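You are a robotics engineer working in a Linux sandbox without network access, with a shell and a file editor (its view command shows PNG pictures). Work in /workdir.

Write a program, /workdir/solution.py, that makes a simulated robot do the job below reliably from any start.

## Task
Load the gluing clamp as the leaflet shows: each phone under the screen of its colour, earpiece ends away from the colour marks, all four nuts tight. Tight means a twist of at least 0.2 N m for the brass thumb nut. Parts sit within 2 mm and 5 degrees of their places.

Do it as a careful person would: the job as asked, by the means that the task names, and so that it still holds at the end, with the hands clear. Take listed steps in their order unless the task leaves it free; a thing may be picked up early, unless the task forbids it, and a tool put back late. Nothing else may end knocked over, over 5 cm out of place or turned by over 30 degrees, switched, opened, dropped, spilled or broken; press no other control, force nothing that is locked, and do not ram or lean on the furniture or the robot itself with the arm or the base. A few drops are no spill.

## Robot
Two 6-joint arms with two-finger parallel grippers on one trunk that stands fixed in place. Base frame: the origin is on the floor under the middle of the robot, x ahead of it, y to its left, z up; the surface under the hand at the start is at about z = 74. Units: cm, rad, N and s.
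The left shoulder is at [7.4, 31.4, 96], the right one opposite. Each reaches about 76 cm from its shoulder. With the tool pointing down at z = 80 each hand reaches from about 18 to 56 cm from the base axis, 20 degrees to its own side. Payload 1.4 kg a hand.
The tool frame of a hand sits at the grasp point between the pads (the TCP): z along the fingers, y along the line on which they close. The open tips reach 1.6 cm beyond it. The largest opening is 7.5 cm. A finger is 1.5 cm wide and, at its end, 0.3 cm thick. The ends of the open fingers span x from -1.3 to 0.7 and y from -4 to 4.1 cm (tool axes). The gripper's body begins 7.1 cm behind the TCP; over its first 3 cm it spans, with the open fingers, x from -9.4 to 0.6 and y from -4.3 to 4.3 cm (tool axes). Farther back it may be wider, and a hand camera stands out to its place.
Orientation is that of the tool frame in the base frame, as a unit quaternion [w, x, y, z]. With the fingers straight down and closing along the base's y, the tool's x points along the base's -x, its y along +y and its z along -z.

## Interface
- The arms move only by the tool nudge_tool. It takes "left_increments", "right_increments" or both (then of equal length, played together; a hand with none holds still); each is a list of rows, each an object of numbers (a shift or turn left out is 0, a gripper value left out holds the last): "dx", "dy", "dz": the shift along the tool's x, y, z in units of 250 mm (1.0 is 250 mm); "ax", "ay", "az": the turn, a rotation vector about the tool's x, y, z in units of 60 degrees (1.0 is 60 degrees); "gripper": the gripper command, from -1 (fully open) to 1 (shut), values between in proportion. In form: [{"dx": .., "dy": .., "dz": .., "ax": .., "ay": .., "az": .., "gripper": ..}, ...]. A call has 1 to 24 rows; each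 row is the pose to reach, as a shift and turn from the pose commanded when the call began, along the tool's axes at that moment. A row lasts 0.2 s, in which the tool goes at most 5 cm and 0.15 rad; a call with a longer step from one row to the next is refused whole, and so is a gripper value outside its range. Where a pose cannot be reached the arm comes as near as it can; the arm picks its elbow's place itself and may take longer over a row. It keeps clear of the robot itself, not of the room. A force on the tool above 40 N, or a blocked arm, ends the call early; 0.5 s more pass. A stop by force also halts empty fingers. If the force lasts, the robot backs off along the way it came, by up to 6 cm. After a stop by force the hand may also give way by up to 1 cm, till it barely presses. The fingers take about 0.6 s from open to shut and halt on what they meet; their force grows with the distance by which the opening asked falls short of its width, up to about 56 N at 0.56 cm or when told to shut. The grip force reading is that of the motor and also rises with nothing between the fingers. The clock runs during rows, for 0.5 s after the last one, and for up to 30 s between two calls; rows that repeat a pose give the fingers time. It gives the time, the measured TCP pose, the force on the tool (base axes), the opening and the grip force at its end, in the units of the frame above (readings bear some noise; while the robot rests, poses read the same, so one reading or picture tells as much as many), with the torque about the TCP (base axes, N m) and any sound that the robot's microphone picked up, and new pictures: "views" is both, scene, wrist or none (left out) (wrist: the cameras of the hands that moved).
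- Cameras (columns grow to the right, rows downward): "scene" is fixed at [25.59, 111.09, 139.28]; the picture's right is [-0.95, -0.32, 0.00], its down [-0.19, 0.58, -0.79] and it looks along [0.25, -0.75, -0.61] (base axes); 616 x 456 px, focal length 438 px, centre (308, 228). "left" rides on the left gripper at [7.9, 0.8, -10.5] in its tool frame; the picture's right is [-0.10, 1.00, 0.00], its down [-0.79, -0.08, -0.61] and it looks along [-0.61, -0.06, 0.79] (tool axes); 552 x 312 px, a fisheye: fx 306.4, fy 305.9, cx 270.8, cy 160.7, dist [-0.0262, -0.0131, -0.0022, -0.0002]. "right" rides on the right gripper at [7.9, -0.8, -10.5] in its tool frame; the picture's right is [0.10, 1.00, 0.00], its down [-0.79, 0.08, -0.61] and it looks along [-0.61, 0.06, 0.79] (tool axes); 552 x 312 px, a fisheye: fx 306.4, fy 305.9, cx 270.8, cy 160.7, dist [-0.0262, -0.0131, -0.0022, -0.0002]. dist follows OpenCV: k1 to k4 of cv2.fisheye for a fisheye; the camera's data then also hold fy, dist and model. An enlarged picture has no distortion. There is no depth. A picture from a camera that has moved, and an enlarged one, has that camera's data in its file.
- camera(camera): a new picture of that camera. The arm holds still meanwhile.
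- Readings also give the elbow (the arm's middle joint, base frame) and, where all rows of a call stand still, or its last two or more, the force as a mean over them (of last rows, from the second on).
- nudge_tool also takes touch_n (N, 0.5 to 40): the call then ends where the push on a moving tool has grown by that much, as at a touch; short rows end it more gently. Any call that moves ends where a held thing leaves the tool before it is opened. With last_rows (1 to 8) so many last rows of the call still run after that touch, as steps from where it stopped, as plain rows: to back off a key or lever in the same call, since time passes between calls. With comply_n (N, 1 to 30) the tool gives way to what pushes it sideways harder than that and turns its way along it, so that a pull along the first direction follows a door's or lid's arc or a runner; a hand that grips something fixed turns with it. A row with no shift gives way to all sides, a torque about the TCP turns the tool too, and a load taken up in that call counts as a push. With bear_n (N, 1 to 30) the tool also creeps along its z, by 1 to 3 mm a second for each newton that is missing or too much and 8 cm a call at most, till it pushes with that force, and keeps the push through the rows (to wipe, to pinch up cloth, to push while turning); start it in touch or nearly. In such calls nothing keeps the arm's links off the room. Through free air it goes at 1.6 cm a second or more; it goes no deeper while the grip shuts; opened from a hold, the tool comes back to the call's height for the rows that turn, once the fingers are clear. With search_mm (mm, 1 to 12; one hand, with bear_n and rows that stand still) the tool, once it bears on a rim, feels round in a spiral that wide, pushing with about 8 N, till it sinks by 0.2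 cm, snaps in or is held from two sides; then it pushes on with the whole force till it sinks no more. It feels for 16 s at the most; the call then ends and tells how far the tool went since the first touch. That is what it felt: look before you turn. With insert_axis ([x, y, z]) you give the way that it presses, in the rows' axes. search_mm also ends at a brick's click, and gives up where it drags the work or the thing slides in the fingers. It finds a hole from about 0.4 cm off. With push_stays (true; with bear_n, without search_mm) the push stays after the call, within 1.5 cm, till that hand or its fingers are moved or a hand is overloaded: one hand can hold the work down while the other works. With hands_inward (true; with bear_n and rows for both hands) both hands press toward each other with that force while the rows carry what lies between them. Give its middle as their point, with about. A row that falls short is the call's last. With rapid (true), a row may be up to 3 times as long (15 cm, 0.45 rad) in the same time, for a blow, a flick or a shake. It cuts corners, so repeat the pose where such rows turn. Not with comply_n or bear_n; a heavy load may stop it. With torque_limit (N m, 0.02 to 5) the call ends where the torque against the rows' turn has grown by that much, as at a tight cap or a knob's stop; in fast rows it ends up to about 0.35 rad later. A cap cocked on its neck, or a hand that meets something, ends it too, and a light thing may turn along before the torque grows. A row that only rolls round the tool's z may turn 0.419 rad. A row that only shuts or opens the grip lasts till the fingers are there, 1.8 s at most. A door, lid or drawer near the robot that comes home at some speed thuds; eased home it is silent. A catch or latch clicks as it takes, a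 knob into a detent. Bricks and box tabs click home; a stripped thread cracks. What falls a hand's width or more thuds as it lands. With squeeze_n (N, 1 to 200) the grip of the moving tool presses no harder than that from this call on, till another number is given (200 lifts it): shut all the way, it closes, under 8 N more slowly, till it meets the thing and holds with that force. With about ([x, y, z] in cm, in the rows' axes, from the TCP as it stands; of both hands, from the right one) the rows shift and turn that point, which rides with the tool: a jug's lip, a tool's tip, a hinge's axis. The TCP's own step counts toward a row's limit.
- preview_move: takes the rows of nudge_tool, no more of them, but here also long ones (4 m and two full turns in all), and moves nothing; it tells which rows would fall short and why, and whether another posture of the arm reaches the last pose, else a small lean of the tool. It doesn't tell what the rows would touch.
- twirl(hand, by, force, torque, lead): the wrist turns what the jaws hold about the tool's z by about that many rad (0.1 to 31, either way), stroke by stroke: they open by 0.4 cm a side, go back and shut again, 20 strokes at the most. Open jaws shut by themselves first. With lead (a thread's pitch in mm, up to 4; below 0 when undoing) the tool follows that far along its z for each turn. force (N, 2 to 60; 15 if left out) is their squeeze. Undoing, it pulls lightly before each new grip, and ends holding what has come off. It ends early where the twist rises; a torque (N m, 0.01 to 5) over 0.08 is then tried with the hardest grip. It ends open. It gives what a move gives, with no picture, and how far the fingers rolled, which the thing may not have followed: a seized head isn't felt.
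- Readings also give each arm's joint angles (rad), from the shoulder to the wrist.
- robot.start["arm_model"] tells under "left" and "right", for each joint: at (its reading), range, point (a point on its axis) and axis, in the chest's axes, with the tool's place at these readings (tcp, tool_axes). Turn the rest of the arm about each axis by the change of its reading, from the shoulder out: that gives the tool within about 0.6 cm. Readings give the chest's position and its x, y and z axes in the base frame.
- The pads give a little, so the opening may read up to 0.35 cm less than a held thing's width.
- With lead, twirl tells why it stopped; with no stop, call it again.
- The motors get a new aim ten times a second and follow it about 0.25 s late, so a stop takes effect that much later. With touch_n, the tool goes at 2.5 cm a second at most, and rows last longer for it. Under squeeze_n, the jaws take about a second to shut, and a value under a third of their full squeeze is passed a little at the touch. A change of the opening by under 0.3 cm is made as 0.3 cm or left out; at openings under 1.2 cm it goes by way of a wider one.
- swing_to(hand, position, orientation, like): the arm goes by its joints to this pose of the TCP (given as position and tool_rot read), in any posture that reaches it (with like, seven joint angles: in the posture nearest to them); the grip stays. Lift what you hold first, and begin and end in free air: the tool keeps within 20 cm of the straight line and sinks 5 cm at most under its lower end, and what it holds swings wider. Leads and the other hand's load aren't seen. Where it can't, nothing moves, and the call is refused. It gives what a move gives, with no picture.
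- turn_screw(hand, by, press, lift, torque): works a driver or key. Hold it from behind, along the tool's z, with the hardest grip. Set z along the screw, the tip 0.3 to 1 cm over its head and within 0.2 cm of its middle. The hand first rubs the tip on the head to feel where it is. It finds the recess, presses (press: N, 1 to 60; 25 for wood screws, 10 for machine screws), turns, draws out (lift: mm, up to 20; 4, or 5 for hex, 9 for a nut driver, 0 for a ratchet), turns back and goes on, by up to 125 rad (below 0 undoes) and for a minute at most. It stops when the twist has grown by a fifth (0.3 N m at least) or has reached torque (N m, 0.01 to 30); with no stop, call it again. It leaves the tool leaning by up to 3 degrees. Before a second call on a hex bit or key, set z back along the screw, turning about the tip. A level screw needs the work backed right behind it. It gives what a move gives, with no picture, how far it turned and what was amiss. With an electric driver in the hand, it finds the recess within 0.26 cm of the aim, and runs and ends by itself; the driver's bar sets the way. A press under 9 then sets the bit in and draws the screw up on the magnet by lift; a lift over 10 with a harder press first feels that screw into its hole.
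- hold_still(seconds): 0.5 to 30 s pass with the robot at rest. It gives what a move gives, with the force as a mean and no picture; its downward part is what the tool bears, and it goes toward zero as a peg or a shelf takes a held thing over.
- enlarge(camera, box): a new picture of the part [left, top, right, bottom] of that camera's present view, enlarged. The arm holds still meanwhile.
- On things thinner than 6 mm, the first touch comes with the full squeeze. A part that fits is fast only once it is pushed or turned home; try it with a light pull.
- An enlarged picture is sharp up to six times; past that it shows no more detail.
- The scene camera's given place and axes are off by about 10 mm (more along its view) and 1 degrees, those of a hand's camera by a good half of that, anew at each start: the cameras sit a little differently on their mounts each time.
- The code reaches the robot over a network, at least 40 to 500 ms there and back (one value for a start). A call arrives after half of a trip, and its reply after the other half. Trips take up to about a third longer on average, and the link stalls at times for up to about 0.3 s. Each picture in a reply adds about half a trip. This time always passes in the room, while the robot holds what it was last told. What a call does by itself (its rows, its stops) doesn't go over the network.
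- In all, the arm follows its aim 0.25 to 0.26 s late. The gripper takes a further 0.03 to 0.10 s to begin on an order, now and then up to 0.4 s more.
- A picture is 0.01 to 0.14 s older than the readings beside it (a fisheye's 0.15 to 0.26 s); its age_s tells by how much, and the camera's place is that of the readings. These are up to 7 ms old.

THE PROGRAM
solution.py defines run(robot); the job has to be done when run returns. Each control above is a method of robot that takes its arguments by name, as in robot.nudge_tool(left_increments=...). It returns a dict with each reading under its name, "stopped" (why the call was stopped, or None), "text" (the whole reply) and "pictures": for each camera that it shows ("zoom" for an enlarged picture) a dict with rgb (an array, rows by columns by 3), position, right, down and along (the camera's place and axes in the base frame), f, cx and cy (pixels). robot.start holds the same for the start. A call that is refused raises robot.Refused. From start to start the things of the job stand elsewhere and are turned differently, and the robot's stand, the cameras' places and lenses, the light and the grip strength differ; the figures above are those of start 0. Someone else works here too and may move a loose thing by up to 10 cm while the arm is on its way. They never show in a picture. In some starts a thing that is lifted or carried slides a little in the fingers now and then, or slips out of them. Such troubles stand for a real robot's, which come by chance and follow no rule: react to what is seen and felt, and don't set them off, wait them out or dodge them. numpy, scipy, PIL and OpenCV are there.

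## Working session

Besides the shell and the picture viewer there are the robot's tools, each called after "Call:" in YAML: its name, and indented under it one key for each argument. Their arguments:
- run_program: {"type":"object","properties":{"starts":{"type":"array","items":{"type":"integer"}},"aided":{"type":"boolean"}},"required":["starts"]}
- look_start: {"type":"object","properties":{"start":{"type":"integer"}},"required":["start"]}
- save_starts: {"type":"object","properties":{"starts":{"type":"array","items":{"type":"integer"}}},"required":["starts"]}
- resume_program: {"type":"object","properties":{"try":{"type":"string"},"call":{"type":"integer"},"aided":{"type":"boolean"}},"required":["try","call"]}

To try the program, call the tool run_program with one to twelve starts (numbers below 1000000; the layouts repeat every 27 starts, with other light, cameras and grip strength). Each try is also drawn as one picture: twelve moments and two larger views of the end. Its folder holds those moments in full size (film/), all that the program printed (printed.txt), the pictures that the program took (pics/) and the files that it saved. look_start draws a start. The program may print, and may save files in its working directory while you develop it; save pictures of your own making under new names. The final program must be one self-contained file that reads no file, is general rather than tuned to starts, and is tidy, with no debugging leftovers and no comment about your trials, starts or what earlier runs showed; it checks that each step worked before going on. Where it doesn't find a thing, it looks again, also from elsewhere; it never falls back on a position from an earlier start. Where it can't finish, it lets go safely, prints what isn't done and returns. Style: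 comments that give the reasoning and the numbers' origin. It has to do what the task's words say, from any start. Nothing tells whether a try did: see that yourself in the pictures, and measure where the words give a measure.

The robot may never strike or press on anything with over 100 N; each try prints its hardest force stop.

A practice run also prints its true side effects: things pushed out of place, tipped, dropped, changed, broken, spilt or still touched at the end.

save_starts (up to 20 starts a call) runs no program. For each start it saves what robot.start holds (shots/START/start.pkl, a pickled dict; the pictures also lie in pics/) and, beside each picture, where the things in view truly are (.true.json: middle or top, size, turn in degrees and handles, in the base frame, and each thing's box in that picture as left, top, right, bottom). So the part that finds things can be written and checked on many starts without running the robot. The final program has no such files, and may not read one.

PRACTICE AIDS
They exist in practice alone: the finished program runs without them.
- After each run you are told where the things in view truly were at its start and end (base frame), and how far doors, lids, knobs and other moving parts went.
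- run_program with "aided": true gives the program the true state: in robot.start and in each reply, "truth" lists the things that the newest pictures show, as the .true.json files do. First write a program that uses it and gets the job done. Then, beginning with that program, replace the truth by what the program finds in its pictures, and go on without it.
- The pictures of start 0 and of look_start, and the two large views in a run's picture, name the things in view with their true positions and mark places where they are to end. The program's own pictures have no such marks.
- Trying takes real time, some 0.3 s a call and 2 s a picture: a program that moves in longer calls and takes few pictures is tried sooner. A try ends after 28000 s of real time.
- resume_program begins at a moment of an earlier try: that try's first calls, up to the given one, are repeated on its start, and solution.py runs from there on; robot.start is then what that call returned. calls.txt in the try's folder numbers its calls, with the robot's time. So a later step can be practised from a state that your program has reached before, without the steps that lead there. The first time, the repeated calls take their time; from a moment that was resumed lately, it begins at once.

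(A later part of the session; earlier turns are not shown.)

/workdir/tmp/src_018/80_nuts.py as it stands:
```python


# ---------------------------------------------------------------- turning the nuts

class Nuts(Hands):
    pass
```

```bash
cd /workdir && cat src/60_bench.py
```

```text
# ---------------------------------------------------------------- the bench

# Spreads of a guess, as `fit` takes them.
LOOSE = (2.0, 2.0, 0.08, 0.1)  # at an unknown height
LYING = (1.0, 0.3, 0.03, 0.1)  # on the mat, or where it was last seen
LEVEL = (0.5, 0.01, 0.002, 0.05)  # flat on a known support
VIEW_BEND = 0.45  # with less of a bend at the elbow, the readings of the hand's pitch are off by degrees


class Thing:
    def __init__(self, shape, T):
        self.shape, self.T = shape, T
        self.seat = None  # its pose in the bed's frame, once it is in place
        self.held = None  # its pose in the tool frame, while a hand has it
        self.followed = False  # whether it has had a look of its own
        self.doubts, self.leans = 0, 0  # how often it has been checked and found out of place, and found leaning
        self.misses = 0  # how often in a row the fingers have failed to take it
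        self.turned, self.snug = 0.0, False  # how far it has been screwed on, in rad, and whether it was ever tight

    def covers(self, points, margin=0.0):
        return (np.abs(apply(inv(self.T), points)[..., :2]) < self.shape.half + margin).all(-1)

    def overlaps(self, other):
        return self.covers(other.T[:3, 3], 0.5) or other.covers(self.T[:3, 3], 0.5)


class LoadedBed:
    """The bed and the parts in place on it, to be fitted as one shape."""

    half, patches = BED.half, BED.patches

    def __init__(self, things):
        self.parts = [(t.shape, t.seat) for t in things if t.seat is not None]
        self.outlined = [(BED, np.eye(4))]
        # The bed's own edges are the most exact, but the platens and the bars leave too few of them in view.
        if sum(shape is PLATEN for shape, _ in self.parts) == COUNT[PLATEN]:
            self.outlined += [(shape, seat) for shape, seat in self.parts if shape in (PLATEN, BAR)]

    def edge_points(self, eye, step, blur):
        found = []
        for shape, T in self.outlined:
            points, along, out, tint = shape.edge_points(apply(inv(T), eye), step, blur)
            points, keep = apply(T, points), np.ones(len(points), bool)
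            for other, seat in self.parts:
                if seat is not T:
                    back = inv(seat)
                    keep[keep] = ~other.solids[0].hides(apply(back, eye), apply(back, points[keep]), 0.06, 0.99)
            found.append((points[keep], along[keep] @ T[:3, :3].T, out[keep] @ T[:3, :3].T, tint[keep]))
        return map(np.concatenate, zip(*found))


class Obstacles:
    """What a hand could run into: things, and points on them and on whatever else stands about."""

    def __init__(self, things, others, level):
        self.things, self.level = things, level
        # Seen from afar, a thin part may seem sunk into the mat, and would then not count.
        poses = [lifted(t.T, max(0, level + 0.4 + t.shape.thick - t.T[2, 3]) * (t.seat is None)) for t in things]
        self.points = np.vstack([apply(T, t.shape.skin) for T, t in zip(poses, things)] + others)

    def room(self, T, opening):
        """The least distance of the hand from them, but for those that the fingertips may stand on."""
        near, tips = self.points[norm(self.points[:, :2] - T[:2, 3]) < 20], apply(T, fingertips(opening))
        points, above = apply(inv(T), near), near[:, 2] > apply(T, TIP)[2] + 0.3
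        fingers = min(body.clearance(points[above]).min(initial=9) for body in finger_bodies(opening))
        # A fingertip is thin enough to pass between the points of a face.
        if fingers < 0.75 and any((t.covers(tips, -0.15) & (apply(inv(t.T), tips)[:, 2] < -0.45)).any()
                                  for t in self.things):
            return -1
        lowest = min(apply(T, body.vertices)[:, 2].min() for body in (CAMERA_BODY, finger_bodies(opening)[-1]))
        return min(fingers, CAMERA_BODY.clearance(points).min(initial=9), lowest - self.level - 0.4)


def like(shape, T, other):
    """Of the poses in which a shape looks the same as at T, the one with the nearest heading to the other."""
    angle = heading(inv(T) @ other)
    return T @ turn(z=angle - wrap(angle, shape.period) if shape.period else angle)


def from_afar(shape):
    """A shape with the symmetry that this one seems to have: a screen's ends are much alike."""
    return PLATEN if shape.kind == 'screen' else shape


class Bench:
    """Knows where the things are, in one world frame to which both arms are calibrated."""

    # Views over each arm's half of the table, as `Arm.polar` takes them, and others for a second look.
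    SWEEP = [(-40, 24, 94, 25, -8), (-40, 39, 93, 20, 0), (0, 38, 92, -15, 0),
             (0, 22, 94, 0, -8), (40, 27, 94, -25, -8), (35, 40, 92, -25, 0)]
    SECOND_SWEEP = [(-55, 34, 95, 0, 0), (-45, 44, 90, 10, 10), (-25, 45, 90, 0, 10), (-20, 30, 92, -40, -5),
                    (-15, 26, 90, 70, 0), (20, 30, 92, 45, -5), (20, 45, 90, 0, 10), (50, 42, 92, 10, 0)]

    def __init__(self, robot):
        self.robot = robot
        self.left, self.right = self.arms = Arm(robot, 'left'), Arm(robot, 'right')
        self.level = 74.0  # the table's height as the task gives it; the calibration refines it
        self.bed, self.things = None, []
        self.anchor = None  # the bed's pose as the last good view of it had it, made level
        self.stands = []  # those that the screens have been taken off
        self.random = np.random.default_rng(0)

    def park(self, arm):
        rest = arm.polar(-40, 26, self.level + 21)
        if norm(arm.T[:3, 3] - rest[:3, 3]) > 5:
            arm.go(*self.route(arm, rest))

    def travel(self, arm, goal, **options):
        """Takes an empty hand to the goal over everything; the other arm makes way first."""
        self.park(self.arms[arm is self.left])
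        arm.go(*self.route(arm, goal), **options)

    def route(self, arm, goal):
        """A nut on a stud's tip reaches 8.3 cm over the table, and the fingertips 1.8 below the TCP."""
        ends, z = (arm.T, goal), self.level + 11.5
        if norm((goal - arm.T)[:2, 3]) < 2 and norm(gap(*ends)[3:]) < 0.15:
            return [goal]
        return [arm.within_reach(shift(z=z - T[2, 3]) @ T) for T in ends if T[2, 3] < z - 1] + [goal]

    def tour(self, arm, goals):
        pictures = []
        for goal in goals:
            try:
                self.travel(arm, arm.within_reach(goal, VIEW_BEND), opening=7.5)
                pictures.append(arm.look())
            except Trouble as trouble:
                print('A view is left out:', trouble)
        return pictures

    def circle_round(self, arm, point):
        """Views that turn each joint differently, so that their errors can be told apart."""
        return self.tour(arm, [arm.view(point, distance, arm.bearing(point) + yaw * DEG, tilt * DEG)
                               for distance, yaw, tilt in ((23, -55, 0), (27, -20, 25), (21, 0, 0), (23, 55, 0))])

    def detect(self, picture, shapes, fallen=False, trust=LYING):
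        """The things of these shapes that the picture shows; of two in one place the likelier counts."""
        x, y, _ = picture.ground((270, 110), self.level)
        found, trust = [], LOOSE if fallen else trust
        for shape in shapes:
            for height in self.level + shape.top + np.array((-0.5, 1.3, 3.2) if fallen else (0,)):
                for T in picture.candidates(shape, shift(x, y, height), 28, COUNT.get(shape, 1) + 2):
                    seen = picture.sight(shape, T, 0.6, trust)
                    if seen.colour > (0.35 if fallen and shape is NUT else 0.6):
                        seen = self.other_ways(picture, shape, seen, trust, leaning=fallen)
                    if seen.merit > 0.76 and seen.share > 0.55 and seen.cover > 0.55 and seen.count > 20:
                        found.append((Thing(shape, seen.T), seen))
        kept = []
        for thing, seen in sorted(found, key=lambda f: -f[1].merit):
            if thing.shape is BED or not any(other.shape is not BED and thing.overlaps(other) for other, _ in kept):
                kept.append((thing, seen))
        return kept

    @staticmethod
    def other_ways(picture, shape, seen, trust, others=(), leaning=False):
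        """The templates tell neither a screen's ends apart, nor how a thing leans."""
        if shape.kind == 'screen' and picture.right_way_round(shape, seen.T, others) < -0.15:
            seen = picture.sight(shape, seen.T @ turn(z=np.pi), 0.4, trust, others)
        tries = [seen]
        if shape is NUT and seen.share < 0.93:
            middle = seen.T[:3, 3] - (0, 0, 0.3)
            tries += [picture.sight(NUT, pose(middle, rot((*axis, 0))), 0.5, (1.0, 0.3, 0.3, 0.05), others)
                      for axis in np.vstack([circle(0.75, 8), [(0, 0)]])]
            wheels = [picture.sight(NUT, flat(*middle, yaw) @ ON_RIM, 0.6, (1.0, 1.0, 0.08, 0.2), others)
                      for yaw in np.arange(16) * np.pi / 8 if leaning]
            # Of so many guesses, one fits three quarters of its edges to any patch of the yellow floor.
            tries += [wheel for wheel in wheels if wheel.share > 0.8]
        elif leaning and seen.share < 0.8:
            tries += [picture.sight(shape, seen.T @ turn(*axis), 0.6, (1.0, 1.0, 0.2, 0.1), others)
                      for axis in circle(0.25, 4)]
        return max(tries, key=lambda s: s.share - 0.05 * slope(s.T))

    def calibrate(self, sightings):
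        """Finds the arms' errors under which all views agree on where each landmark lies flat."""
        shapes = list(dict.fromkeys(shape for _, shape, _ in sightings))
        first = {shape: seen.T for _, shape, seen in sorted(sightings, key=lambda s: s[2].merit)}
        # What the error model leaves over is about 0.1 cm and 0.003 rad.
        floor = np.diag([0.1] * 3 + [0.003] * 3) ** 2
        terms = [(self.arms.index(p.arm), p.q, shapes.index(shape),
                  inv(p.arm.true(p.q)) @ like(from_afar(shape), seen.T, first[shape]),
                  np.linalg.inv(np.linalg.cholesky(4 * seen.spread + floor))) for p, shape, seen in sightings]
        spreads = np.tile([0.04] * 6 + [0.012] * 3 + [0.008] * 3 + [0.25] * 3, 2)

        def misses(x):
            errors, places = x[:30].reshape(2, 15), x[31:].reshape(-1, 3)
            marks = [flat(u, v, x[30] + shape.top, yaw) for shape, (u, v, yaw) in zip(shapes, places)]
            out = np.array([W @ gap(marks[k], self.arms[i].true(q, errors[i]) @ T) for i, q, k, T, W in terms])
            # A landmark that was mistaken or moved must not pull the rest.
            out /= (1 + (out ** 2).sum(1, keepdims=True) / 12) ** 0.4
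            return np.r_[out.ravel(), x[:30] / spreads, (x[30] - 74.0) / 0.3]
        start = np.r_[self.left.errors, self.right.errors, self.level,
                      np.ravel([(*first[shape][:2, 3], heading(first[shape])) for shape in shapes])]
        x = least_squares(misses, start, x_scale='jac', max_nfev=30, ftol=1e-4).x
        self.left.errors, self.right.errors, self.level = x[:15], x[15:30], x[30]
        note('calibrated', x[30], '\n', x[:12] / DEG, x[12:15], '\n', x[15:27] / DEG, x[27:30], '\n', norm(misses(x)[:-31].reshape(-1, 6)))  # dev
        return {shape: flat(u, v, x[30] + shape.top, yaw) for shape, (u, v, yaw) in zip(shapes, x[31:].reshape(-1, 3))}

    def landmarks(self, pictures):
        """Sightings of the things that there is only one of."""
        shapes = [BED, *PHONE.values(), *SCREEN.values()]
        return [(picture, thing.shape, seen) for picture in pictures
                for thing, seen in self.detect(picture.arm.locate(picture), shapes, trust=LOOSE)
                if seen.share > 0.7 and seen.merit > 0.82]

    def survey(self):
        pictures, sightings = [], []
        for arm in (self.right, self.left):
            taken = self.tour(arm, [arm.polar(*view) for view in self.SWEEP])
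            arm.settle_in(taken)
            found = self.landmarks(taken)
            if len(found) < 3 or not any(shape is BED for _, shape, _ in sightings + found) and arm is self.left:
                more = self.tour(arm, [arm.polar(*view) for view in self.SECOND_SWEEP])
                taken, found = taken + more, found + self.landmarks(more)
            # The left arm loads the bed, so it is calibrated there; the right one at the screens.
            near = [seen.T[:3, 3] for _, shape, seen in found if shape.kind == ('bed', 'screen')[arm is self.right]]
            more = self.circle_round(arm, np.median(near, axis=0)) if near else []
            pictures, sightings = pictures + taken + more, sightings + found + self.landmarks(more)
        if not any(shape is BED for _, shape, _ in sightings):
            raise Trouble('the clamp bed was not found')
        self.anchor = self.calibrate(sightings)[BED]
        self.bed = Thing(BED, self.anchor)
        clues = self.clues(pictures, COUNT)
        self.take_stock(clues)
        for arm in (self.left, self.right):
            if self.missing(COUNT):
                clues += self.clues(self.tour(arm, [arm.polar(*view) for view in self.SECOND_SWEEP]), COUNT)
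                self.take_stock(clues)

    def missing(self, shapes):
        """The shapes of which too few are known, and those that they could be taken for."""
        kinds = {shape.kind for shape in shapes if sum(t.shape is shape for t in self.things) < COUNT[shape]}
        return [shape for shape in COUNT if shape.kind in kinds]

    def mistaken(self, picture, thing, seen):
        """Whether a known part of much the same size explains the picture in this place as well."""
        return any(picture.sight(t.shape, t.T, 0.4, LYING).merit > seen.merit - 0.03 for t in self.things
                   if t.shape.kind != thing.shape.kind and {t.shape, thing.shape}.isdisjoint((BAR, NUT))
                   and t.overlaps(thing))

    def clues(self, pictures, shapes, fallen=False):
        """Sightings of loose things. One that has fallen may lie beside the mat, on another or on the bed."""
        found = []
        for picture in pictures:
            for thing, seen in self.detect(picture.arm.locate(picture), shapes, fallen):
                u, v, _ = apply(inv(self.bed.T), thing.T[:3, 3])
                # Behind the bed stands the leaflet, with drawings of all the parts.
                if (u < 12 or abs(v) > 24) and -0.8 < thing.T[2, 3] - self.level - thing.shape.thick < 7.5:
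                    found += [(thing, seen)] * (not self.mistaken(picture, thing, seen))
        return found

    def enter(self, clues):
        """Enters what two sightings agree on, in place of what they contradict; returns what was seen once."""
        groups = {}
        for thing, seen in sorted(clues, key=lambda c: np.trace(c[1].spread[:3, :3]) / (c[1].merit - 0.7) ** 2):
            same = [t for t in groups if t.shape is thing.shape and norm((t.T - thing.T)[:3, 3]) < 1.3
                    and (t.shape is NUT or abs(wrap(heading(t.T) - heading(thing.T), np.pi)) < 0.3)]
            groups.setdefault((same + [thing])[0], []).append((seen.merit - 0.7) * seen.cover)
        ranked = sorted(groups, key=lambda t: -sum(groups[t]))
        stock = [thing for thing in self.things if thing.seat is not None]

        def fits(thing):
            # A thing may lie on another, but not in it, nor on one of its own kind.
            return sum(t.shape is thing.shape for t in stock) < COUNT[thing.shape] and not any(
                thing.overlaps(t) and (t.shape.kind == thing.shape.kind or abs((t.T - thing.T)[2, 3]) < 0.25)
                for t in stock)
        for thing in [t for t in ranked if len(groups[t]) > 1] + self.things:
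            if fits(thing):
                stock.append(thing)
        self.things = stock
        note('stock', *['\n  %s %s %.0f t%.0f n%d v%.2f' % (t.shape.name, t.T[:3, 3], heading(t.T) / DEG, slope(t.T) / DEG, len(groups[t]), sum(groups[t])) + ' -' * (t not in stock) for t in ranked])  # dev
        return [thing for thing in ranked if fits(thing) and not thing.followed]

    def take_stock(self, clues, fallen=False):
        """Enters the clues; a missing thing that was seen only once gets a look of its own."""
        for _ in range(5):
            leads = self.enter(clues)
            if not leads:
                break
            leads[0].followed = True
            pictures = self.tour(*self.view_of(leads[0].T[:3, 3], 22, self.random.choice((-25, 25))))
            clues += self.clues(pictures, self.missing([leads[0].shape]), fallen)

    def nearer(self, point):
        return min(self.arms, key=lambda arm: norm((point - arm.chain.base)[:2]))

    def view_of(self, point, distance, yaw):
        """The nearer arm, and a view of the point from that many degrees off its bearing."""
        arm = self.nearer(point)
        # Tilting the hand brings the camera nearer to a far point, and tilting it back to a near one.
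        tilts = np.arange(0, 0.6, 0.1) * np.sign(norm((point - arm.chain.base)[:2]) - 36)
        views = [arm.view(point, distance, arm.bearing(point) + yaw * DEG, tilt) for tilt in tilts]
        views = [lifted(T, max(0, self.level + 10.5 - T[2, 3])) for T in views]
        return arm, [next((T for T in views if arm.reaches(T, VIEW_BEND)), views[-1])]

    def search(self, shapes, near=None):
        """Looks for missing things: round the place where one was last, else over the whole table."""
        if near is None:
            # Each time from other places, since glare may whiten a thing from one side.
            tours = [(arm, [arm.polar(*view + self.random.uniform(-1, 1, 5) * (8, 2, 2, 20, 5))])
                     for sweep in (self.SECOND_SWEEP, self.SWEEP) for arm in self.arms for view in sweep]
        else:
            tours = [self.view_of(near, *view) for view in ((27, 0), (29, 50), (29, -50), (21, 20))]
        clues = []
        for tour in tours:
            if self.missing(shapes):
                clues += self.clues(self.tour(*tour), self.missing(shapes), True)
                self.take_stock(clues, True)

    def lose(self, thing):
        """Looks for a thing on whatever lies under its last place, and failing that, round about."""
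        points = self.obstacles(thing).points
        under = points[thing.covers(points) & (points[:, 2] < thing.T[2, 3]), 2]
        thing.T = flat(*thing.T[:2, 3], under.max(initial=self.level + 0.4) + thing.shape.thick, heading(thing.T))
        thing.seat, near, agreed = None, thing.T[:3, 3], 0
        for yaw, radius in ((-20, 6), (20, 1.0)):
            for picture in self.tour(*self.view_of(thing.T[:3, 3], 21, yaw)):
                before, seen = thing.T, self.spot(picture, thing, radius, LOOSE)
                agreed += bool(seen and norm((thing.T - before)[:3, 3]) < radius
                               and not self.mistaken(picture, thing, seen))
        if agreed < 2:
            self.things = [t for t in self.things if t is not thing]
            self.search([thing.shape], near)

    def look_at(self, thing):
        """Refreshes a thing's place; it may have been moved by up to 10 cm."""
        if not any(self.spot(picture, thing, 13) for picture in self.tour(*self.view_of(thing.T[:3, 3], 21, 0))):
            self.lose(thing)
            raise Trouble(f'the {thing.shape.name} was not where it had been seen')

    def over(self, thing):
        """The bodies that may hide some of a thing."""
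        return [(t.shape.solids[0], t.T) for t in self.things if (t.T - thing.T)[2, 3] > 0.1]

    def spot(self, picture, thing, radius, trust=LYING):
        """Looks for a thing within the radius of its last place; takes and returns the nearest good match."""
        shape, others, found = thing.shape, self.over(thing), []
        rivals = [t for t in self.things if t is not thing and t.shape.kind == shape.kind]
        yaws = heading(thing.T) + np.arange(-3, 4) * 0.6 / norm(shape.half) if radius < 5 and shape.period else None
        guesses = picture.candidates(shape, shift(*thing.T[:3, 3]), radius, 3, others, yaws)
        tries = [(thing.T, 0.15), (thing.T, 0.5)] + [(like(from_afar(shape), T, thing.T), 0.5) for T in guesses]
        if shape is NUT and (picture.T - thing.T)[2, 3] < 4.5:
            # Seen edge on, a nut's knurl catches any fit that starts over 0.1 cm off.
            starts = [shift(*picture.T[:3, :2] @ d) @ thing.T for d in grid(-0.8, 0.8, -0.55, 0.55, 0.18)]
            tries.append((max((picture.sight(NUT, T, 0.2, trust) for T in starts), key=lambda s: s.share).T, 0.15))
        for T, reach in tries:
            if any(t.covers(T[:3, 3]) and (t.T - T)[2, 3] > -0.25 for t in rivals):
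                continue
            seen = picture.sight(shape, T, reach, trust, others)
            seen = self.other_ways(picture, shape, seen, trust, others, trust is LOOSE)
            note('  spot?', shape.name, seen.share, seen.colour, seen.cover, seen.count, gap(thing.T, seen.T))  # dev
            good = seen.merit > 0.66 or seen.share > 0.8 and seen.colour > 0.1
            if norm((seen.T - thing.T)[:3, 3]) < 0.7:
                # Glare or a flat view takes a face's colour, so in the expected place the edges count for more.
                good |= seen.share + seen.colour / 2 > 0.9 or seen.share > (0.7 if shape is NUT else 0.8)
            if good and seen.share > 0.55 and seen.cover > 0.35 and seen.count > 30:
                found.append(seen)
        seen = max(found, key=lambda s: s.share + s.colour / 2 - 0.01 * norm((s.T - thing.T)[:2, 3]), default=None)
        if seen:
            seen = picture.polish(shape, seen, trust, others)
            shown(picture, shape, seen)  # dev
            note('  spot', shape.name, seen.share, seen.colour, seen.cover, seen.count, gap(thing.T, like(shape, seen.T, thing.T)))  # dev
            thing.T = like(shape, seen.T, thing.T)
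        return seen

    def spot_bed(self, picture):
        """Refreshes the bed's pose, and with it those of the things in place on it."""
        shape, others = LoadedBed(self.things), [(t.shape.solids[0], t.T) for t in self.things if t.seat is None]
        trust = (0.5, 0.3, 0.015, 0.03)
        seen = picture.polish(shape, picture.sight(shape, self.bed.T, 0.5, trust, others), trust, others)
        if seen.share < 0.7:
            # A run of poor views may have led the pose astray, so the search starts afresh.
            tries = [self.anchor] + [self.anchor @ shift(u, v) for u, v in circle(0.6, 4)]
            tries += picture.candidates(BED, self.anchor, 12, 2, others, np.arange(-12, 13) * 0.03)
            # The hand's pitch is the least sure of the readings.
            tries += [picture.T @ turn(x=by) @ inv(picture.T) @ self.anchor for by in (-0.09, -0.045, 0.045, 0.09)]
            seen = max([seen] + [picture.sight(shape, T, 0.5, (1.0, 0.5, 0.02, 0.05), others) for T in tries],
                       key=lambda s: s.share - 0.5 * slope(s.T) - 0.02 * norm((s.T - self.anchor)[:3, 3]))
        note('  bed', seen.share, seen.count, gap(self.bed.T, seen.T), np.sqrt(np.diag(seen.spread))[:3], gap(self.anchor, seen.T))  # dev
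        shown(picture, BED, seen)  # dev
        if seen.share < 0.5 or seen.count < (35 if seen.share > 0.75 else 50):
            return False
        self.move_bed(seen.T)
        if seen.share > 0.7 and seen.count > 300:
            self.anchor = flat(*seen.T[:2, 3], self.anchor[2, 3], heading(seen.T))
        return True

    def spot_round(self, picture, thing):
        """Refreshes what lies beside a thing from the same picture, so that the gaps between them are right."""
        for other in self.things:
            if other is not thing and other.seat is None and norm((other.T - thing.T)[:2, 3]) < 14:
                self.spot(picture, other, 3)
        if self.bed.covers(thing.T[:3, 3], 7):
            self.spot_bed(picture)

    def move_bed(self, T):
        self.bed.T = T
        for thing in self.things:
            if thing.seat is not None:
                thing.T = T @ thing.seat

    def obstacles(self, but=None):
        # The robot itself, with the room that preview_move asks for: the trunk's front edge and the arms' columns.
        robot = [np.c_[np.full(84, 14.5), np.arange(-42, 42), np.full(84, 83.0)]]
        robot += [arm.chain.base + prism(circle(7), z, z + 2) for arm in self.arms for z in range(84, 104, 4)]
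        return Obstacles([t for t in self.things + self.stands + [self.bed] if t is not but], robot, self.level)
```

```bash
cd /workdir && cat src/80_nuts.py; cat tools/ed.py; cat dev/wrap.py; ls dev tmp | head -150; cat tmp/smoke2.py
```

```text
# ---------------------------------------------------------------- the studs and the nuts

NUT_DOWN = PHONE['gold'].thick + SCREEN['gold'].thick + PAD.thick + PLATEN.thick + BAR.thick + NUT.thick
RUN_DOWN = 29  # rad; at a pitch of 0.125 cm, 0.58 of the 0.75 cm from a stud's first thread to the bar
TIGHT = 0.35  # N m: the 0.2 asked, and room for the error of a twist reckoned from the motors
AJAR = 4.6  # the opening between strokes: 1 cm to either side of a nut


class Clamp(Hands):
    """Works the nuts. The far ones are out of reach of an upright hand, so a tilted one swings round the stud."""

    def __init__(self, robot):
        super().__init__(robot)
        self.home = None  # where the bed stood before it was pulled

    def stroke(self, nut, widest):
        """The hand's tilt, and its headings over the widest clockwise stroke that it can make round the nut."""
        arm, obstacles, ways = self.left, self.obstacles(nut), []
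        centre = shift(*apply(self.bed.T, (*nut.seat[:2, 3], NUT_DOWN)))
        yaws = arm.bearing(centre[:3, 3]) + np.arange(12, -13, -1) * 0.125
        for tilt in STEEP_TILTS:
            costs = np.array([self.pose_cost(arm, centre @ nut_pinch(1.15, yaw, tilt), AJAR, obstacles)
                              for yaw in yaws])
            # The steeper the slant, the less well the camera places the nut.
            steepness = (tilt / 0.45) ** 2 + (tilt / 0.7) ** 6
            for i, j in ((i, j) for i in range(25) for j in range(i + 4, min(i + int(widest / 0.125), 24) + 2)):
                cost = costs[i:j].max() + steepness + abs(i + j - 25) / 50 - 4 * np.log(j - i - 1)
                ways.append((cost, tilt, yaws[i:j]))
        cost, tilt, yaws = min(ways, key=cost_of)
        if cost == np.inf:
            raise Trouble('the hand finds no room to turn a nut')
        note('STROKE', nut.seat[:3, 3], cost, tilt / DEG, (yaws[[0, -1]] - arm.bearing(centre[:3, 3])) / DEG)  # dev
        return tilt, yaws

    @staticmethod
    def grasp(nut, tilt, yaw, lower=0.0):
        """The tips reach past the rim, which is 0.9 cm thick, and stay 0.25 over the bar."""
        return shift(*nut.T[:3, 3]) @ nut_pinch(1.15 + lower, yaw, tilt)

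    def spot_nut(self, nut):
        if not (self.spot(self.left.look(CLOSE_UP), nut, 1.5) or self.spot(self.left.look(), nut, 3)):
            # One that has a turn or two of thread cannot have come off.
            if nut.turned < 10:
                self.withdraw(self.left)
                self.lose(nut)
            raise Trouble('a nut is not made out on its stud')

    def straddle(self, nut, tilt, yaw):
        """Lowers the open fingers round a nut."""
        arm, self.attempt = self.left, self.grasp(nut, tilt, yaw)
        self.travel(arm, arm.within_reach(lifted(self.attempt, 3)), opening=AJAR)
        self.spot_nut(nut)
        arm.go(self.grasp(nut, tilt, yaw), speed=1.0)

    def seize(self, nut, tilt, yaw):
        """Shuts the fingers once a picture shows the nut's rim between the pads."""
        arm = self.left
        for attempt in range(7):
            if attempt:
                arm.hop(arm.joints_for(self.grasp(nut, tilt, yaw)))
            self.spot_nut(nut)
            miss, ease = gap(self.grasp(nut, tilt, yaw), arm.T), 0.03 * attempt
            note('  seize', miss[:3])  # dev
            if norm(miss[:2]) < 0.45 + ease and -0.3 < miss[2] < 0.3 + ease:
                arm.grip(0)
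                if self.holds(arm, NUT):
                    return
                arm.grip(AJAR)
        raise Trouble('the fingers miss a nut')

    def swing(self, nut, tilt, yaws, lower=0.0):
        """Swings the hand round a nut; returns the twist against a clockwise turn, the joints' friction included."""
        arm = self.left
        aims, _ = arm.lead([arm.solve(self.grasp(nut, tilt, yaw, lower)) for yaw in yaws])
        with suppress(Short):
            arm.play(aims + aims[-1:] * 2)
        return arm.reply['left_moment'][2]

    def run_down(self, nut):
        """Screws a nut on to just over the bar: one end pressed alone would lever the other up elevenfold."""
        arm, (tilt, yaws) = self.left, self.stroke(nut, 3.0)
        self.straddle(nut, tilt, yaws[0])
        while True:
            self.seize(nut, tilt, yaws[0])
            # Aimed a little low, the hand sets the threads into each other and follows them.
            twist = self.swing(nut, tilt, yaws[1:], 0.1)
            nut.turned += yaws[0] - yaws[-1]
            note('RUN', nut.turned, twist, nut.T[2, 3] - self.bed.T[2, 3], gap(self.grasp(nut, tilt, yaws[-1]), arm.T)[:3], arm.opening)  # dev
            arm.grip(AJAR)
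            if nut.turned > RUN_DOWN - 1 or twist > 0.25:
                return self.withdraw(arm, 3)
            self.swing(nut, tilt, yaws[-2::-1])

    def draw_up(self, nut):
        """Makes one stroke in short steps. Returns the angle at which the nut is tight, infinite if it is not."""
        arm, (tilt, yaws) = self.left, self.stroke(nut, 2.5)
        self.straddle(nut, tilt, yaws[0])
        # A step with open fingers shows what the joints' own friction adds to the reading.
        friction, yaw, twist = self.swing(nut, tilt, yaws[1:2]), yaws[1], 0.0
        self.seize(nut, tilt, yaw)
        log = []  # dev
        while yaw > yaws[-1] and twist < TIGHT:
            # Once the bar bears, the twist grows by up to 3 N m a rad; only a free nut gets longer steps.
            yaw = max(yaws[-1], yaw - (0.22 if twist < 0.12 and yaws[1] - yaw > 0.25 else 0.11))
            twist = self.swing(nut, tilt, [yaw], 0.05) - np.clip(friction, 0.03, 0.15)
            log.append('%.0f:%.2f' % ((yaws[1] - yaw) / DEG, twist))  # dev
        nut.turned, nut.snug = nut.turned + yaws[1] - yaw, nut.snug or twist >= TIGHT
        note('DRAW', nut.seat[:2, 3], nut.turned, friction, *log, gap(self.grasp(nut, tilt, yaw), arm.T)[:3], arm.opening)  # dev
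        arm.grip(AJAR)
        self.withdraw(arm, 3)
        return yaws[1] - yaw if twist >= TIGHT else np.inf

    def draw_round(self, nuts):
        """Draws the nuts up by turns till each has been tight once; returns the most that one had to be turned."""
        angles = []
        for _ in range(20):
            angles += [self.draw_up(nut) for nut in nuts]
            nuts = [nut for nut, angle in zip(nuts, angles[-len(nuts):]) if angle == np.inf]
            if not nuts:
                return max(angles, default=0)
        raise Trouble('the nuts do not get tight')

    def tighten(self):
        """Each nut eases the others, so in the end all must hold in one round."""
        nuts = sorted((t for t in self.things if t.shape is NUT), key=lambda t: (t.seat[0, 3], -t.seat[1, 3]))
        # The platens stay best where both bars come down together. But far nuts that have to be worked
        # at a steep slant would shake them astray, so then the near bar is clamped first.
        steep = any(self.stroke(nut, 3.0)[0] > TILTS[-2] for nut in nuts[2:])
        for group in (nuts[:2], nuts[2:]) if steep else (nuts,):
            for nut in group:
                if nut.turned < RUN_DOWN - 1:
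                    self.run_down(nut)
                    ckpt(self, 'run down')  # dev
            self.draw_round([nut for nut in group if not nut.snug])
        # The fingers may turn by 0.4 rad before they bear on the knurl.
        if not any(self.draw_round(nuts) < 0.6 for _ in range(8)):
            raise Trouble('the nuts do not stay tight')

    def pull(self, stud, length):
        """Pinches a stud's tip, given in the bed's frame, and pulls it toward the colour marks."""
        arm, obstacles, way = self.left, self.obstacles(), -length * unit(self.home[:3, 0] * (1, 1, 0))

        def at(hold):
            return shift(*apply(self.bed.T, stud)) @ hold
        holds = [(tilt, nut_pinch(1.25, arm.bearing(apply(self.bed.T, stud)) + aside, tilt))
                 for tilt in STEEP_TILTS for aside in (0, -0.35, 0.35)]
        # The bed sticks and then jumps, the less the stiffer the arm; that is with the hand well tilted.
        cost, hold = min((((tilt / 0.3 - 2.2) ** 2 + self.pose_cost(arm, at(hold), AJAR, obstacles), hold)
                          for tilt, hold in holds), key=cost_of)
        if cost == np.inf:
            raise Trouble('the hand finds no room to pull the bed')
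        self.attempt = at(hold)
        self.travel(arm, arm.within_reach(lifted(at(hold), 3)), opening=AJAR)
        for _ in range(2):
            if not (self.spot_bed(arm.look(CLOSE_UP)) or self.spot_bed(arm.look())):
                raise Trouble('the bed is not made out')
            arm.hop(arm.joints_for(at(hold)))
        arm.grip(0)
        note('PULL', stud, length, 180 - slope(hold) / DEG, gap(at(hold), arm.T)[:3], arm.opening)  # dev
        if arm.opening < 0.25:
            raise Trouble('the fingers missed a stud')
        arm.drag(way)
        # The bed turns about the stud at its other end, more or less.
        other = shift(stud[0], -stud[1])
        self.move_bed(self.bed.T @ other @ turn(z=length / (2 * stud[1])) @ inv(other))
        arm.grip(AJAR)
        self.withdraw(arm, 3)

    def draw_bed(self, length):
        """Walks the bed about that many cm nearer, and turns it by 8 degrees toward the arm.

        Pulled at one end, it slides under half the force.
        """
        studs = np.array([(-STUD_U, side * STUD_V, STUD_TOP) for side in (1, -1)])
        for _ in range(7):
            # It is always measured from the same place, so that the arm's errors drop out.
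            view = self.view_of(apply(self.bed.T if self.home is None else self.home, (-4, 0, 2)), 24, 0)
            if not any(map(self.spot_bed, self.tour(*view))):
                raise Trouble('the bed is not made out')
            self.home = self.bed.T if self.home is None else self.home
            lags = (length + 1.9, length - 1.9) + (apply(inv(self.home) @ self.bed.T, studs) - studs)[:, 0]
            note('LAGS', lags, gap(self.home, self.bed.T) * [1, 1, 1, 57, 57, 57])  # dev
            # One more jump could take it 2 cm farther.
            if lags.mean() < 0.8:
                return
            self.pull(studs[lags.argmax()], min(lags.max() + 0.5, 2 * lags.mean(), 4))
def P(n):
    import glob
    return glob.glob(f'/workdir/src/{n}*.py')[0] if isinstance(n,int) else n
def sub(path, old, new):
    path=P(path); s=open(path).read(); assert s.count(old)==1,(path,old[:60],s.count(old)); open(path,'w').write(s.replace(old,new))
def cut(path, a, b, new):
    path=P(path); s=open(path).read(); assert s.count(a)==1,(path,a[:60],s.count(a)); i=s.index(a); j=s.index(b,i) if b else len(s); open(path,'w').write(s[:i]+new+s[j:])


# ---- dev wrapper
import pickle, time, base64, zlib, sys, traceback, io
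np.set_printoptions(suppress=True, precision=2, linewidth=220, floatmode='fixed')
LOG = None
NOTES = sys.stdout
RESUME = globals().get('RESUME')
STOP = None; MOST = 10
def note(*a):
    print('[%d %.0f]' % (LOG.n, LOG.t) if LOG else '', *[('%.2f' % x if isinstance(x, (float, np.floating)) else x) for x in a], file=NOTES, flush=True)
class Log:
    def __init__(s, robot):
        s.r = robot; s.L = []; s.start = robot.start; s.Refused = robot.Refused; s.n = 0; s.t = 0; s.seen = []; s.base = 0
        s.add('start', {}, robot.start, 0)
    def add(s, n, k, r, dt):
        pics = {c: dict({a: b for a, b in p.items() if a != 'rgb'}, png=cv2.imencode('.jpg', np.asarray(p['rgb']), [1, 97, cv2.IMWRITE_JPEG_SAMPLING_FACTOR, 0x111111])[1]) for c, p in (r.get('pictures') or {}).items()}
        s.L.append((n, k, dict({a: b for a, b in r.items() if a not in ('pictures', 'text')}, real=dt), pics)); s.t = r.get('time_s', s.t)
    def __getattr__(s, n):
        if n.startswith('__'): raise AttributeError(n)
        f = getattr(s.r, n)
        def g(**k):
            t = time.time()
            try: r = f(**k)
            except s.Refused as e:
                note('REFUSED', n, e); s.n += 1; s.add(n, k, {}, 0); raise
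            s.n += 1; s.add(n, k, r, time.time() - t); return r
        return g
    def save(s): pickle.dump(s.L, open('log.pkl', 'wb')); pickle.dump(s.seen, open('seen.pkl', 'wb'))
def shown(p, shape, seen): LOG.seen.append((p.n, shape.name, inv(p.T) @ seen.T, seen.share, inv(p.hand[0][1]) @ p.T, p.opening))
def all_shapes(): return {s.name: s for s in globals().values() if isinstance(s, Shape)} | {s.name: s for s in COUNT}
class Pk(pickle.Pickler):
    def persistent_id(s, o):
        if isinstance(o, Shape): return ('shape', o.name)
        if isinstance(o, Log): return ('log', 0)
        if isinstance(o, type) and globals().get(o.__name__) is o and not o.__module__.startswith(('scipy', 'numpy')): return ('class', o.__name__)
        if isinstance(o, dict) and 'pictures' in o: return ('dict', {k: v for k, v in o.items() if k != 'pictures'})
class Unpk(pickle.Unpickler):
    def persistent_load(s, p): return all_shapes()[p[1]] if p[0] == 'shape' else LOG if p[0] == 'log' else globals()[p[1]] if p[0] == 'class' else p[1]
def ckpt(H, label=''):
    n = LOG.base + LOG.n
    with open('ck_%d.pkl' % n, 'wb') as f: Pk(f).dump((n, H.__dict__))
    note('CKPT', n, label)
def restore(cls):
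    H = cls.__new__(cls); LOG.base, H.__dict__ = Unpk(io.BytesIO(zlib.decompress(base64.b64decode(RESUME)))).load(); return H
real_run = globals().get('run')
def run(robot):
    global LOG, NOTES
    NOTES = open('notes.txt', 'w')
    LOG = Log(robot); t = time.time(); c = time.process_time()
    try: (globals().get('experiment') or real_run)(LOG)
    except Exception as e: traceback.print_exc(file=NOTES); print('CRASH', repr(e))
    finally:
        note('END real %.0f cpu %.0f' % (time.time() - t, time.process_time() - c)); LOG.save()
dev:
arm2.py
arm3.py
base.py
cam.py
common.py
e1.py
e2.py
e3.py
e4.py
e5.py
e6.py
e7.py
fit.py
geo.py
geo_bed.py
kin.py
wrap.py
x1.py
x2.py
x3.py
x4.py
x5.py
x6.py
x7.py
x8.py

tmp:
O0.pkl
a.png
acc.py
b.png
b1.png
b1.py
b2.png
b3.png
b4.png
band.py
band2.py
bar1.py
bar2.py
barc_a.pkl
barc_b.pkl
bedpar.pkl
bedposes.pkl
bedrep.py
body.py
body2.py
bt.py
c.png
calls.py
ck.py
crop.py
d.png
e.py
e1.py
e2.py
e3.py
e31.py
e32.py
e33.py
e34.py
e35.py
ends.py
err12.pkl
err3.pkl
f1.py
f2.py
far.py
fp.py
free.py
g1.py
g2.py
g3.py
g4.py
g5.py
g6.py
g7.py
gostat.py
h1.py
heldstat.py
k1.py
k2.py
k3.py
k4.py
lay.py
lowcam.py
m1.txt
m2.txt
mc.py
mount.py
mount2.py
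mount3.py
mounts.pkl
n1.py
nut1.py
nut2.py
nutstat.py
o.pkl
o0.txt
o1
o1.txt
o12.txt
o2
o2.txt
o3.txt
p1.py
p1.txt
p2.npy
p2.py
p2.txt
p9.py
pics.py
plan.py
pol.py
pol2.py
pol3.py
probe.py
probe2.py
probe3.py
prof
pulses.npy
q1.txt
q2.txt
r1.py
r2.txt
relax.npy
s1.py
s1.txt
s2.py
s2.txt
s3.py
s4.py
seizestat.py
smoke.py
smoke2.py
src_015
src_018
src_019
src_021
st1.py
st2.py
st3.py
t.py
t1.py
t2.py
t3.py
t31.py
t4.py
t5.py
exec(open('tmp/pics.py').read())
import sys,types,time
run,ck=sys.argv[1],int(sys.argv[2])
H=state(run,ck)
def note(*a):
    if str(a[0]).split()[0] in('PLAN','RELAY','RAKE','TROUBLE','CHECK','rolled','far','LAGS','PULL','DRAW','UNSETTLE','room','STROKE'): print(*[('%.2f' % x if isinstance(x, (float, np.floating)) else x) for x in a][:6],flush=True)
def ckpt(*a): pass
MOST=10
def play(self,aims,opening=None,**k):
    aims=np.array(aims); self.aim=aims[-1]
    if len(aims)!=2 or opening is not None or getattr(self,'force',0): self.q=self.aim-self.bias
    self.reply=dict(self.reply)
    if opening is not None:
        tip=apply(self.T,TIP); t=min(H.things,key=lambda t:norm(t.T[:3,3]-tip)-.3*t.shape.half[0])
        self.opening=max(opening,2*t.shape.half[1]-(.2 if t.shape is PAD else .1))
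    nut=min((t for t in H.things if t.shape is NUT),key=lambda t:norm(t.T[:3,3]-apply(self.T,TIP)))
    self.reply['left_moment']=[0,0,.6 if nut.turned>36 and self.opening<3 else .05]; self.reply[self.side+'_ft_force']=[0,0,0]
def follow(self,rows,**k): play(self,[r+self.bias for r in rows]*3,**k)
def hop(self,q): self.q=q; self.aim=q+self.bias
def pulse(self,t): self.q=self.q+t; self.aim=self.rest
def lower(self,d): self.q=self.q+self.shoulder_turn(d); self.aim=self.rest+self.SHOULDER*2*DEG
Arm.play,Arm.follow,Arm.hop,Arm.pulse,Arm.lower,Arm.lower_further=play,follow,hop,pulse,lower,lower
Arm.drag=lambda s,w:None
class Pic:
    def sight(s,shape,T,*a): return types.SimpleNamespace(T=T,share=1,colour=1,cover=1,count=200,merit=1,spread=np.eye(6))
Arm.look=lambda s,b=None:Pic()
H.spot=lambda p,t,*a:p.sight(t.shape,t.T); H.spot_bed=lambda p:True
T0=time.time()
try: H.work(); print('done',time.time()-T0)
except Trouble as e: print('TROUBLE',e)
```

```bash
cd /workdir && grep -n "PAD\b\|PLATEN\b\|BAR =\|STUD_\|def make_pad\|def make_bar\|def make_platen" src/20_shapes.py | head -40; sed -n '/def make_pad/,/^def make_nut/p' src/20_shapes.py; cat tools/build.sh; cat dev/x8.py
```

```text
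66:STUD_U, STUD_V, STUD_TOP = 3.6, 13.3, 5.1
133:def make_pad(width=5.2):
138:def make_bar():
142:        shape.ring((end * STUD_V, 0), 0.475, 'any', 0.4)
182:        centre = (su * STUD_U, sv * STUD_V)
183:        shape.solid(prism(circle(0.4, 24, centre), 0, STUD_TOP - 0.24)
184:                    + [(*p, STUD_TOP) for p in circle(0.23, 24, centre)], 'any')
185:        shape.skin = np.vstack([shape.skin] + [(*p, w) for p in circle(0.4, 8, centre) for w in (1, 2, 3, 4, STUD_TOP)])
226:PLATEN = make_slab('platen', 5.7, 2.75, 0.8, 0.27, 'black', 'black')
227:PAD, BAR, NUT, WHEEL, BED = make_pad(), make_bar(), make_nut(), make_nut(on_rim=True), make_bed()
229:COUNT = {**dict.fromkeys([*PHONE.values(), *SCREEN.values()], 1), PAD: 3, PLATEN: 3, BAR: 2, NUT: 4}
def make_pad(width=5.2):
    """In a grip the foam narrows, along its whole length, to the fingers' opening."""
    return make_slab('pad', 5.6, width / 2, 0.8, 0.4, 'orange', 'orange')


def make_bar():
    """It is 2.2 wide, but its rounded edges make it look 0.03 narrower."""
    shape = make_slab('bar', 14.5, 1.085, 1.0, 0.25, 'red', 'red')
    for end in (-1, 1):
        shape.ring((end * STUD_V, 0), 0.475, 'any', 0.4)
        shape.line((end * 14.5, -0.8, 0.02), (end * 14.5, 0.8, 0.02), (end, 0, 0), 'any')
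        shape.patch('red', -0.3, grid(end * 14.9, end * 15.9, -1.1, 1.1, 0.3))
        shape.patch('red', 0.3, grid(end * 11.5, end * 14.3, -0.9, 0.9, 0.3))
    return shape


def make_nut(on_rim=False):
#!/bin/bash
# [CK=runs/x/ck_N.pkl] build.sh [experiment.py] : dev build;  build.sh final : final build
cd /workdir
if [ "$1" = final ]; then cat src/[0-9]*.py | grep -v '# dev$' > solution.py
else ( cat src/[0-9]*.py; [ -n "$CK" ] && python3 -c "import sys,zlib,base64;print('RESUME =',base64.b64encode(zlib.compress(open(sys.argv[1],'rb').read())))" $CK; cat dev/wrap.py "$@" ) > solution.py; fi
python3 -m py_compile solution.py && wc -l solution.py
def experiment(robot):
    L, R = Arm(robot, 'left'), Arm(robot, 'right'); out = []
    R.go(R.polar(-40, 26, 95)); L.go(L.polar(0, 30, 90))
    def row(A, T):
        step = inv(A.chain.forward(A.aim)) @ T
        return dict(zip(('dx', 'dy', 'dz', 'ax', 'ay', 'az'), np.r_[step[:3, 3] / 25, rotvec(step[:3, :3]) / (60 * DEG)].tolist()))
    t0 = time.time()
    for y in (30, 20, 40, 10, 0, 50, 62):
        for yaw in range(-180, 180, 30):
            for tilt in (-20, -10, 0, 16, 34):
                for z in (76.3, 81):
                    if z == 81 and tilt not in (0, 34): continue
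                    Ts = [pose((x, y, z)) @ tool_axes(yaw * DEG, tilt * DEG) for x in np.arange(34, 16, -0.8)]
                    Ts = [T for T in Ts if L.slack(L.chain.inverse(T)) > -0.03]
                    if len(Ts) < 3 or time.time() - t0 > 500: continue
                    mid = L.chain.forward((L.aim + L.chain.inverse(Ts[0])) / 2)
                    try: text = robot.preview_move(left_increments=[row(L, T) for T in [mid] + Ts])['text']
                    except robot.Refused as e: text = 'REFUSED ' + str(e)
                    out.append((y, yaw, tilt, z, Ts, text))
    pickle.dump(out, open('probe.pkl', 'wb'))
    note(len(out))
```

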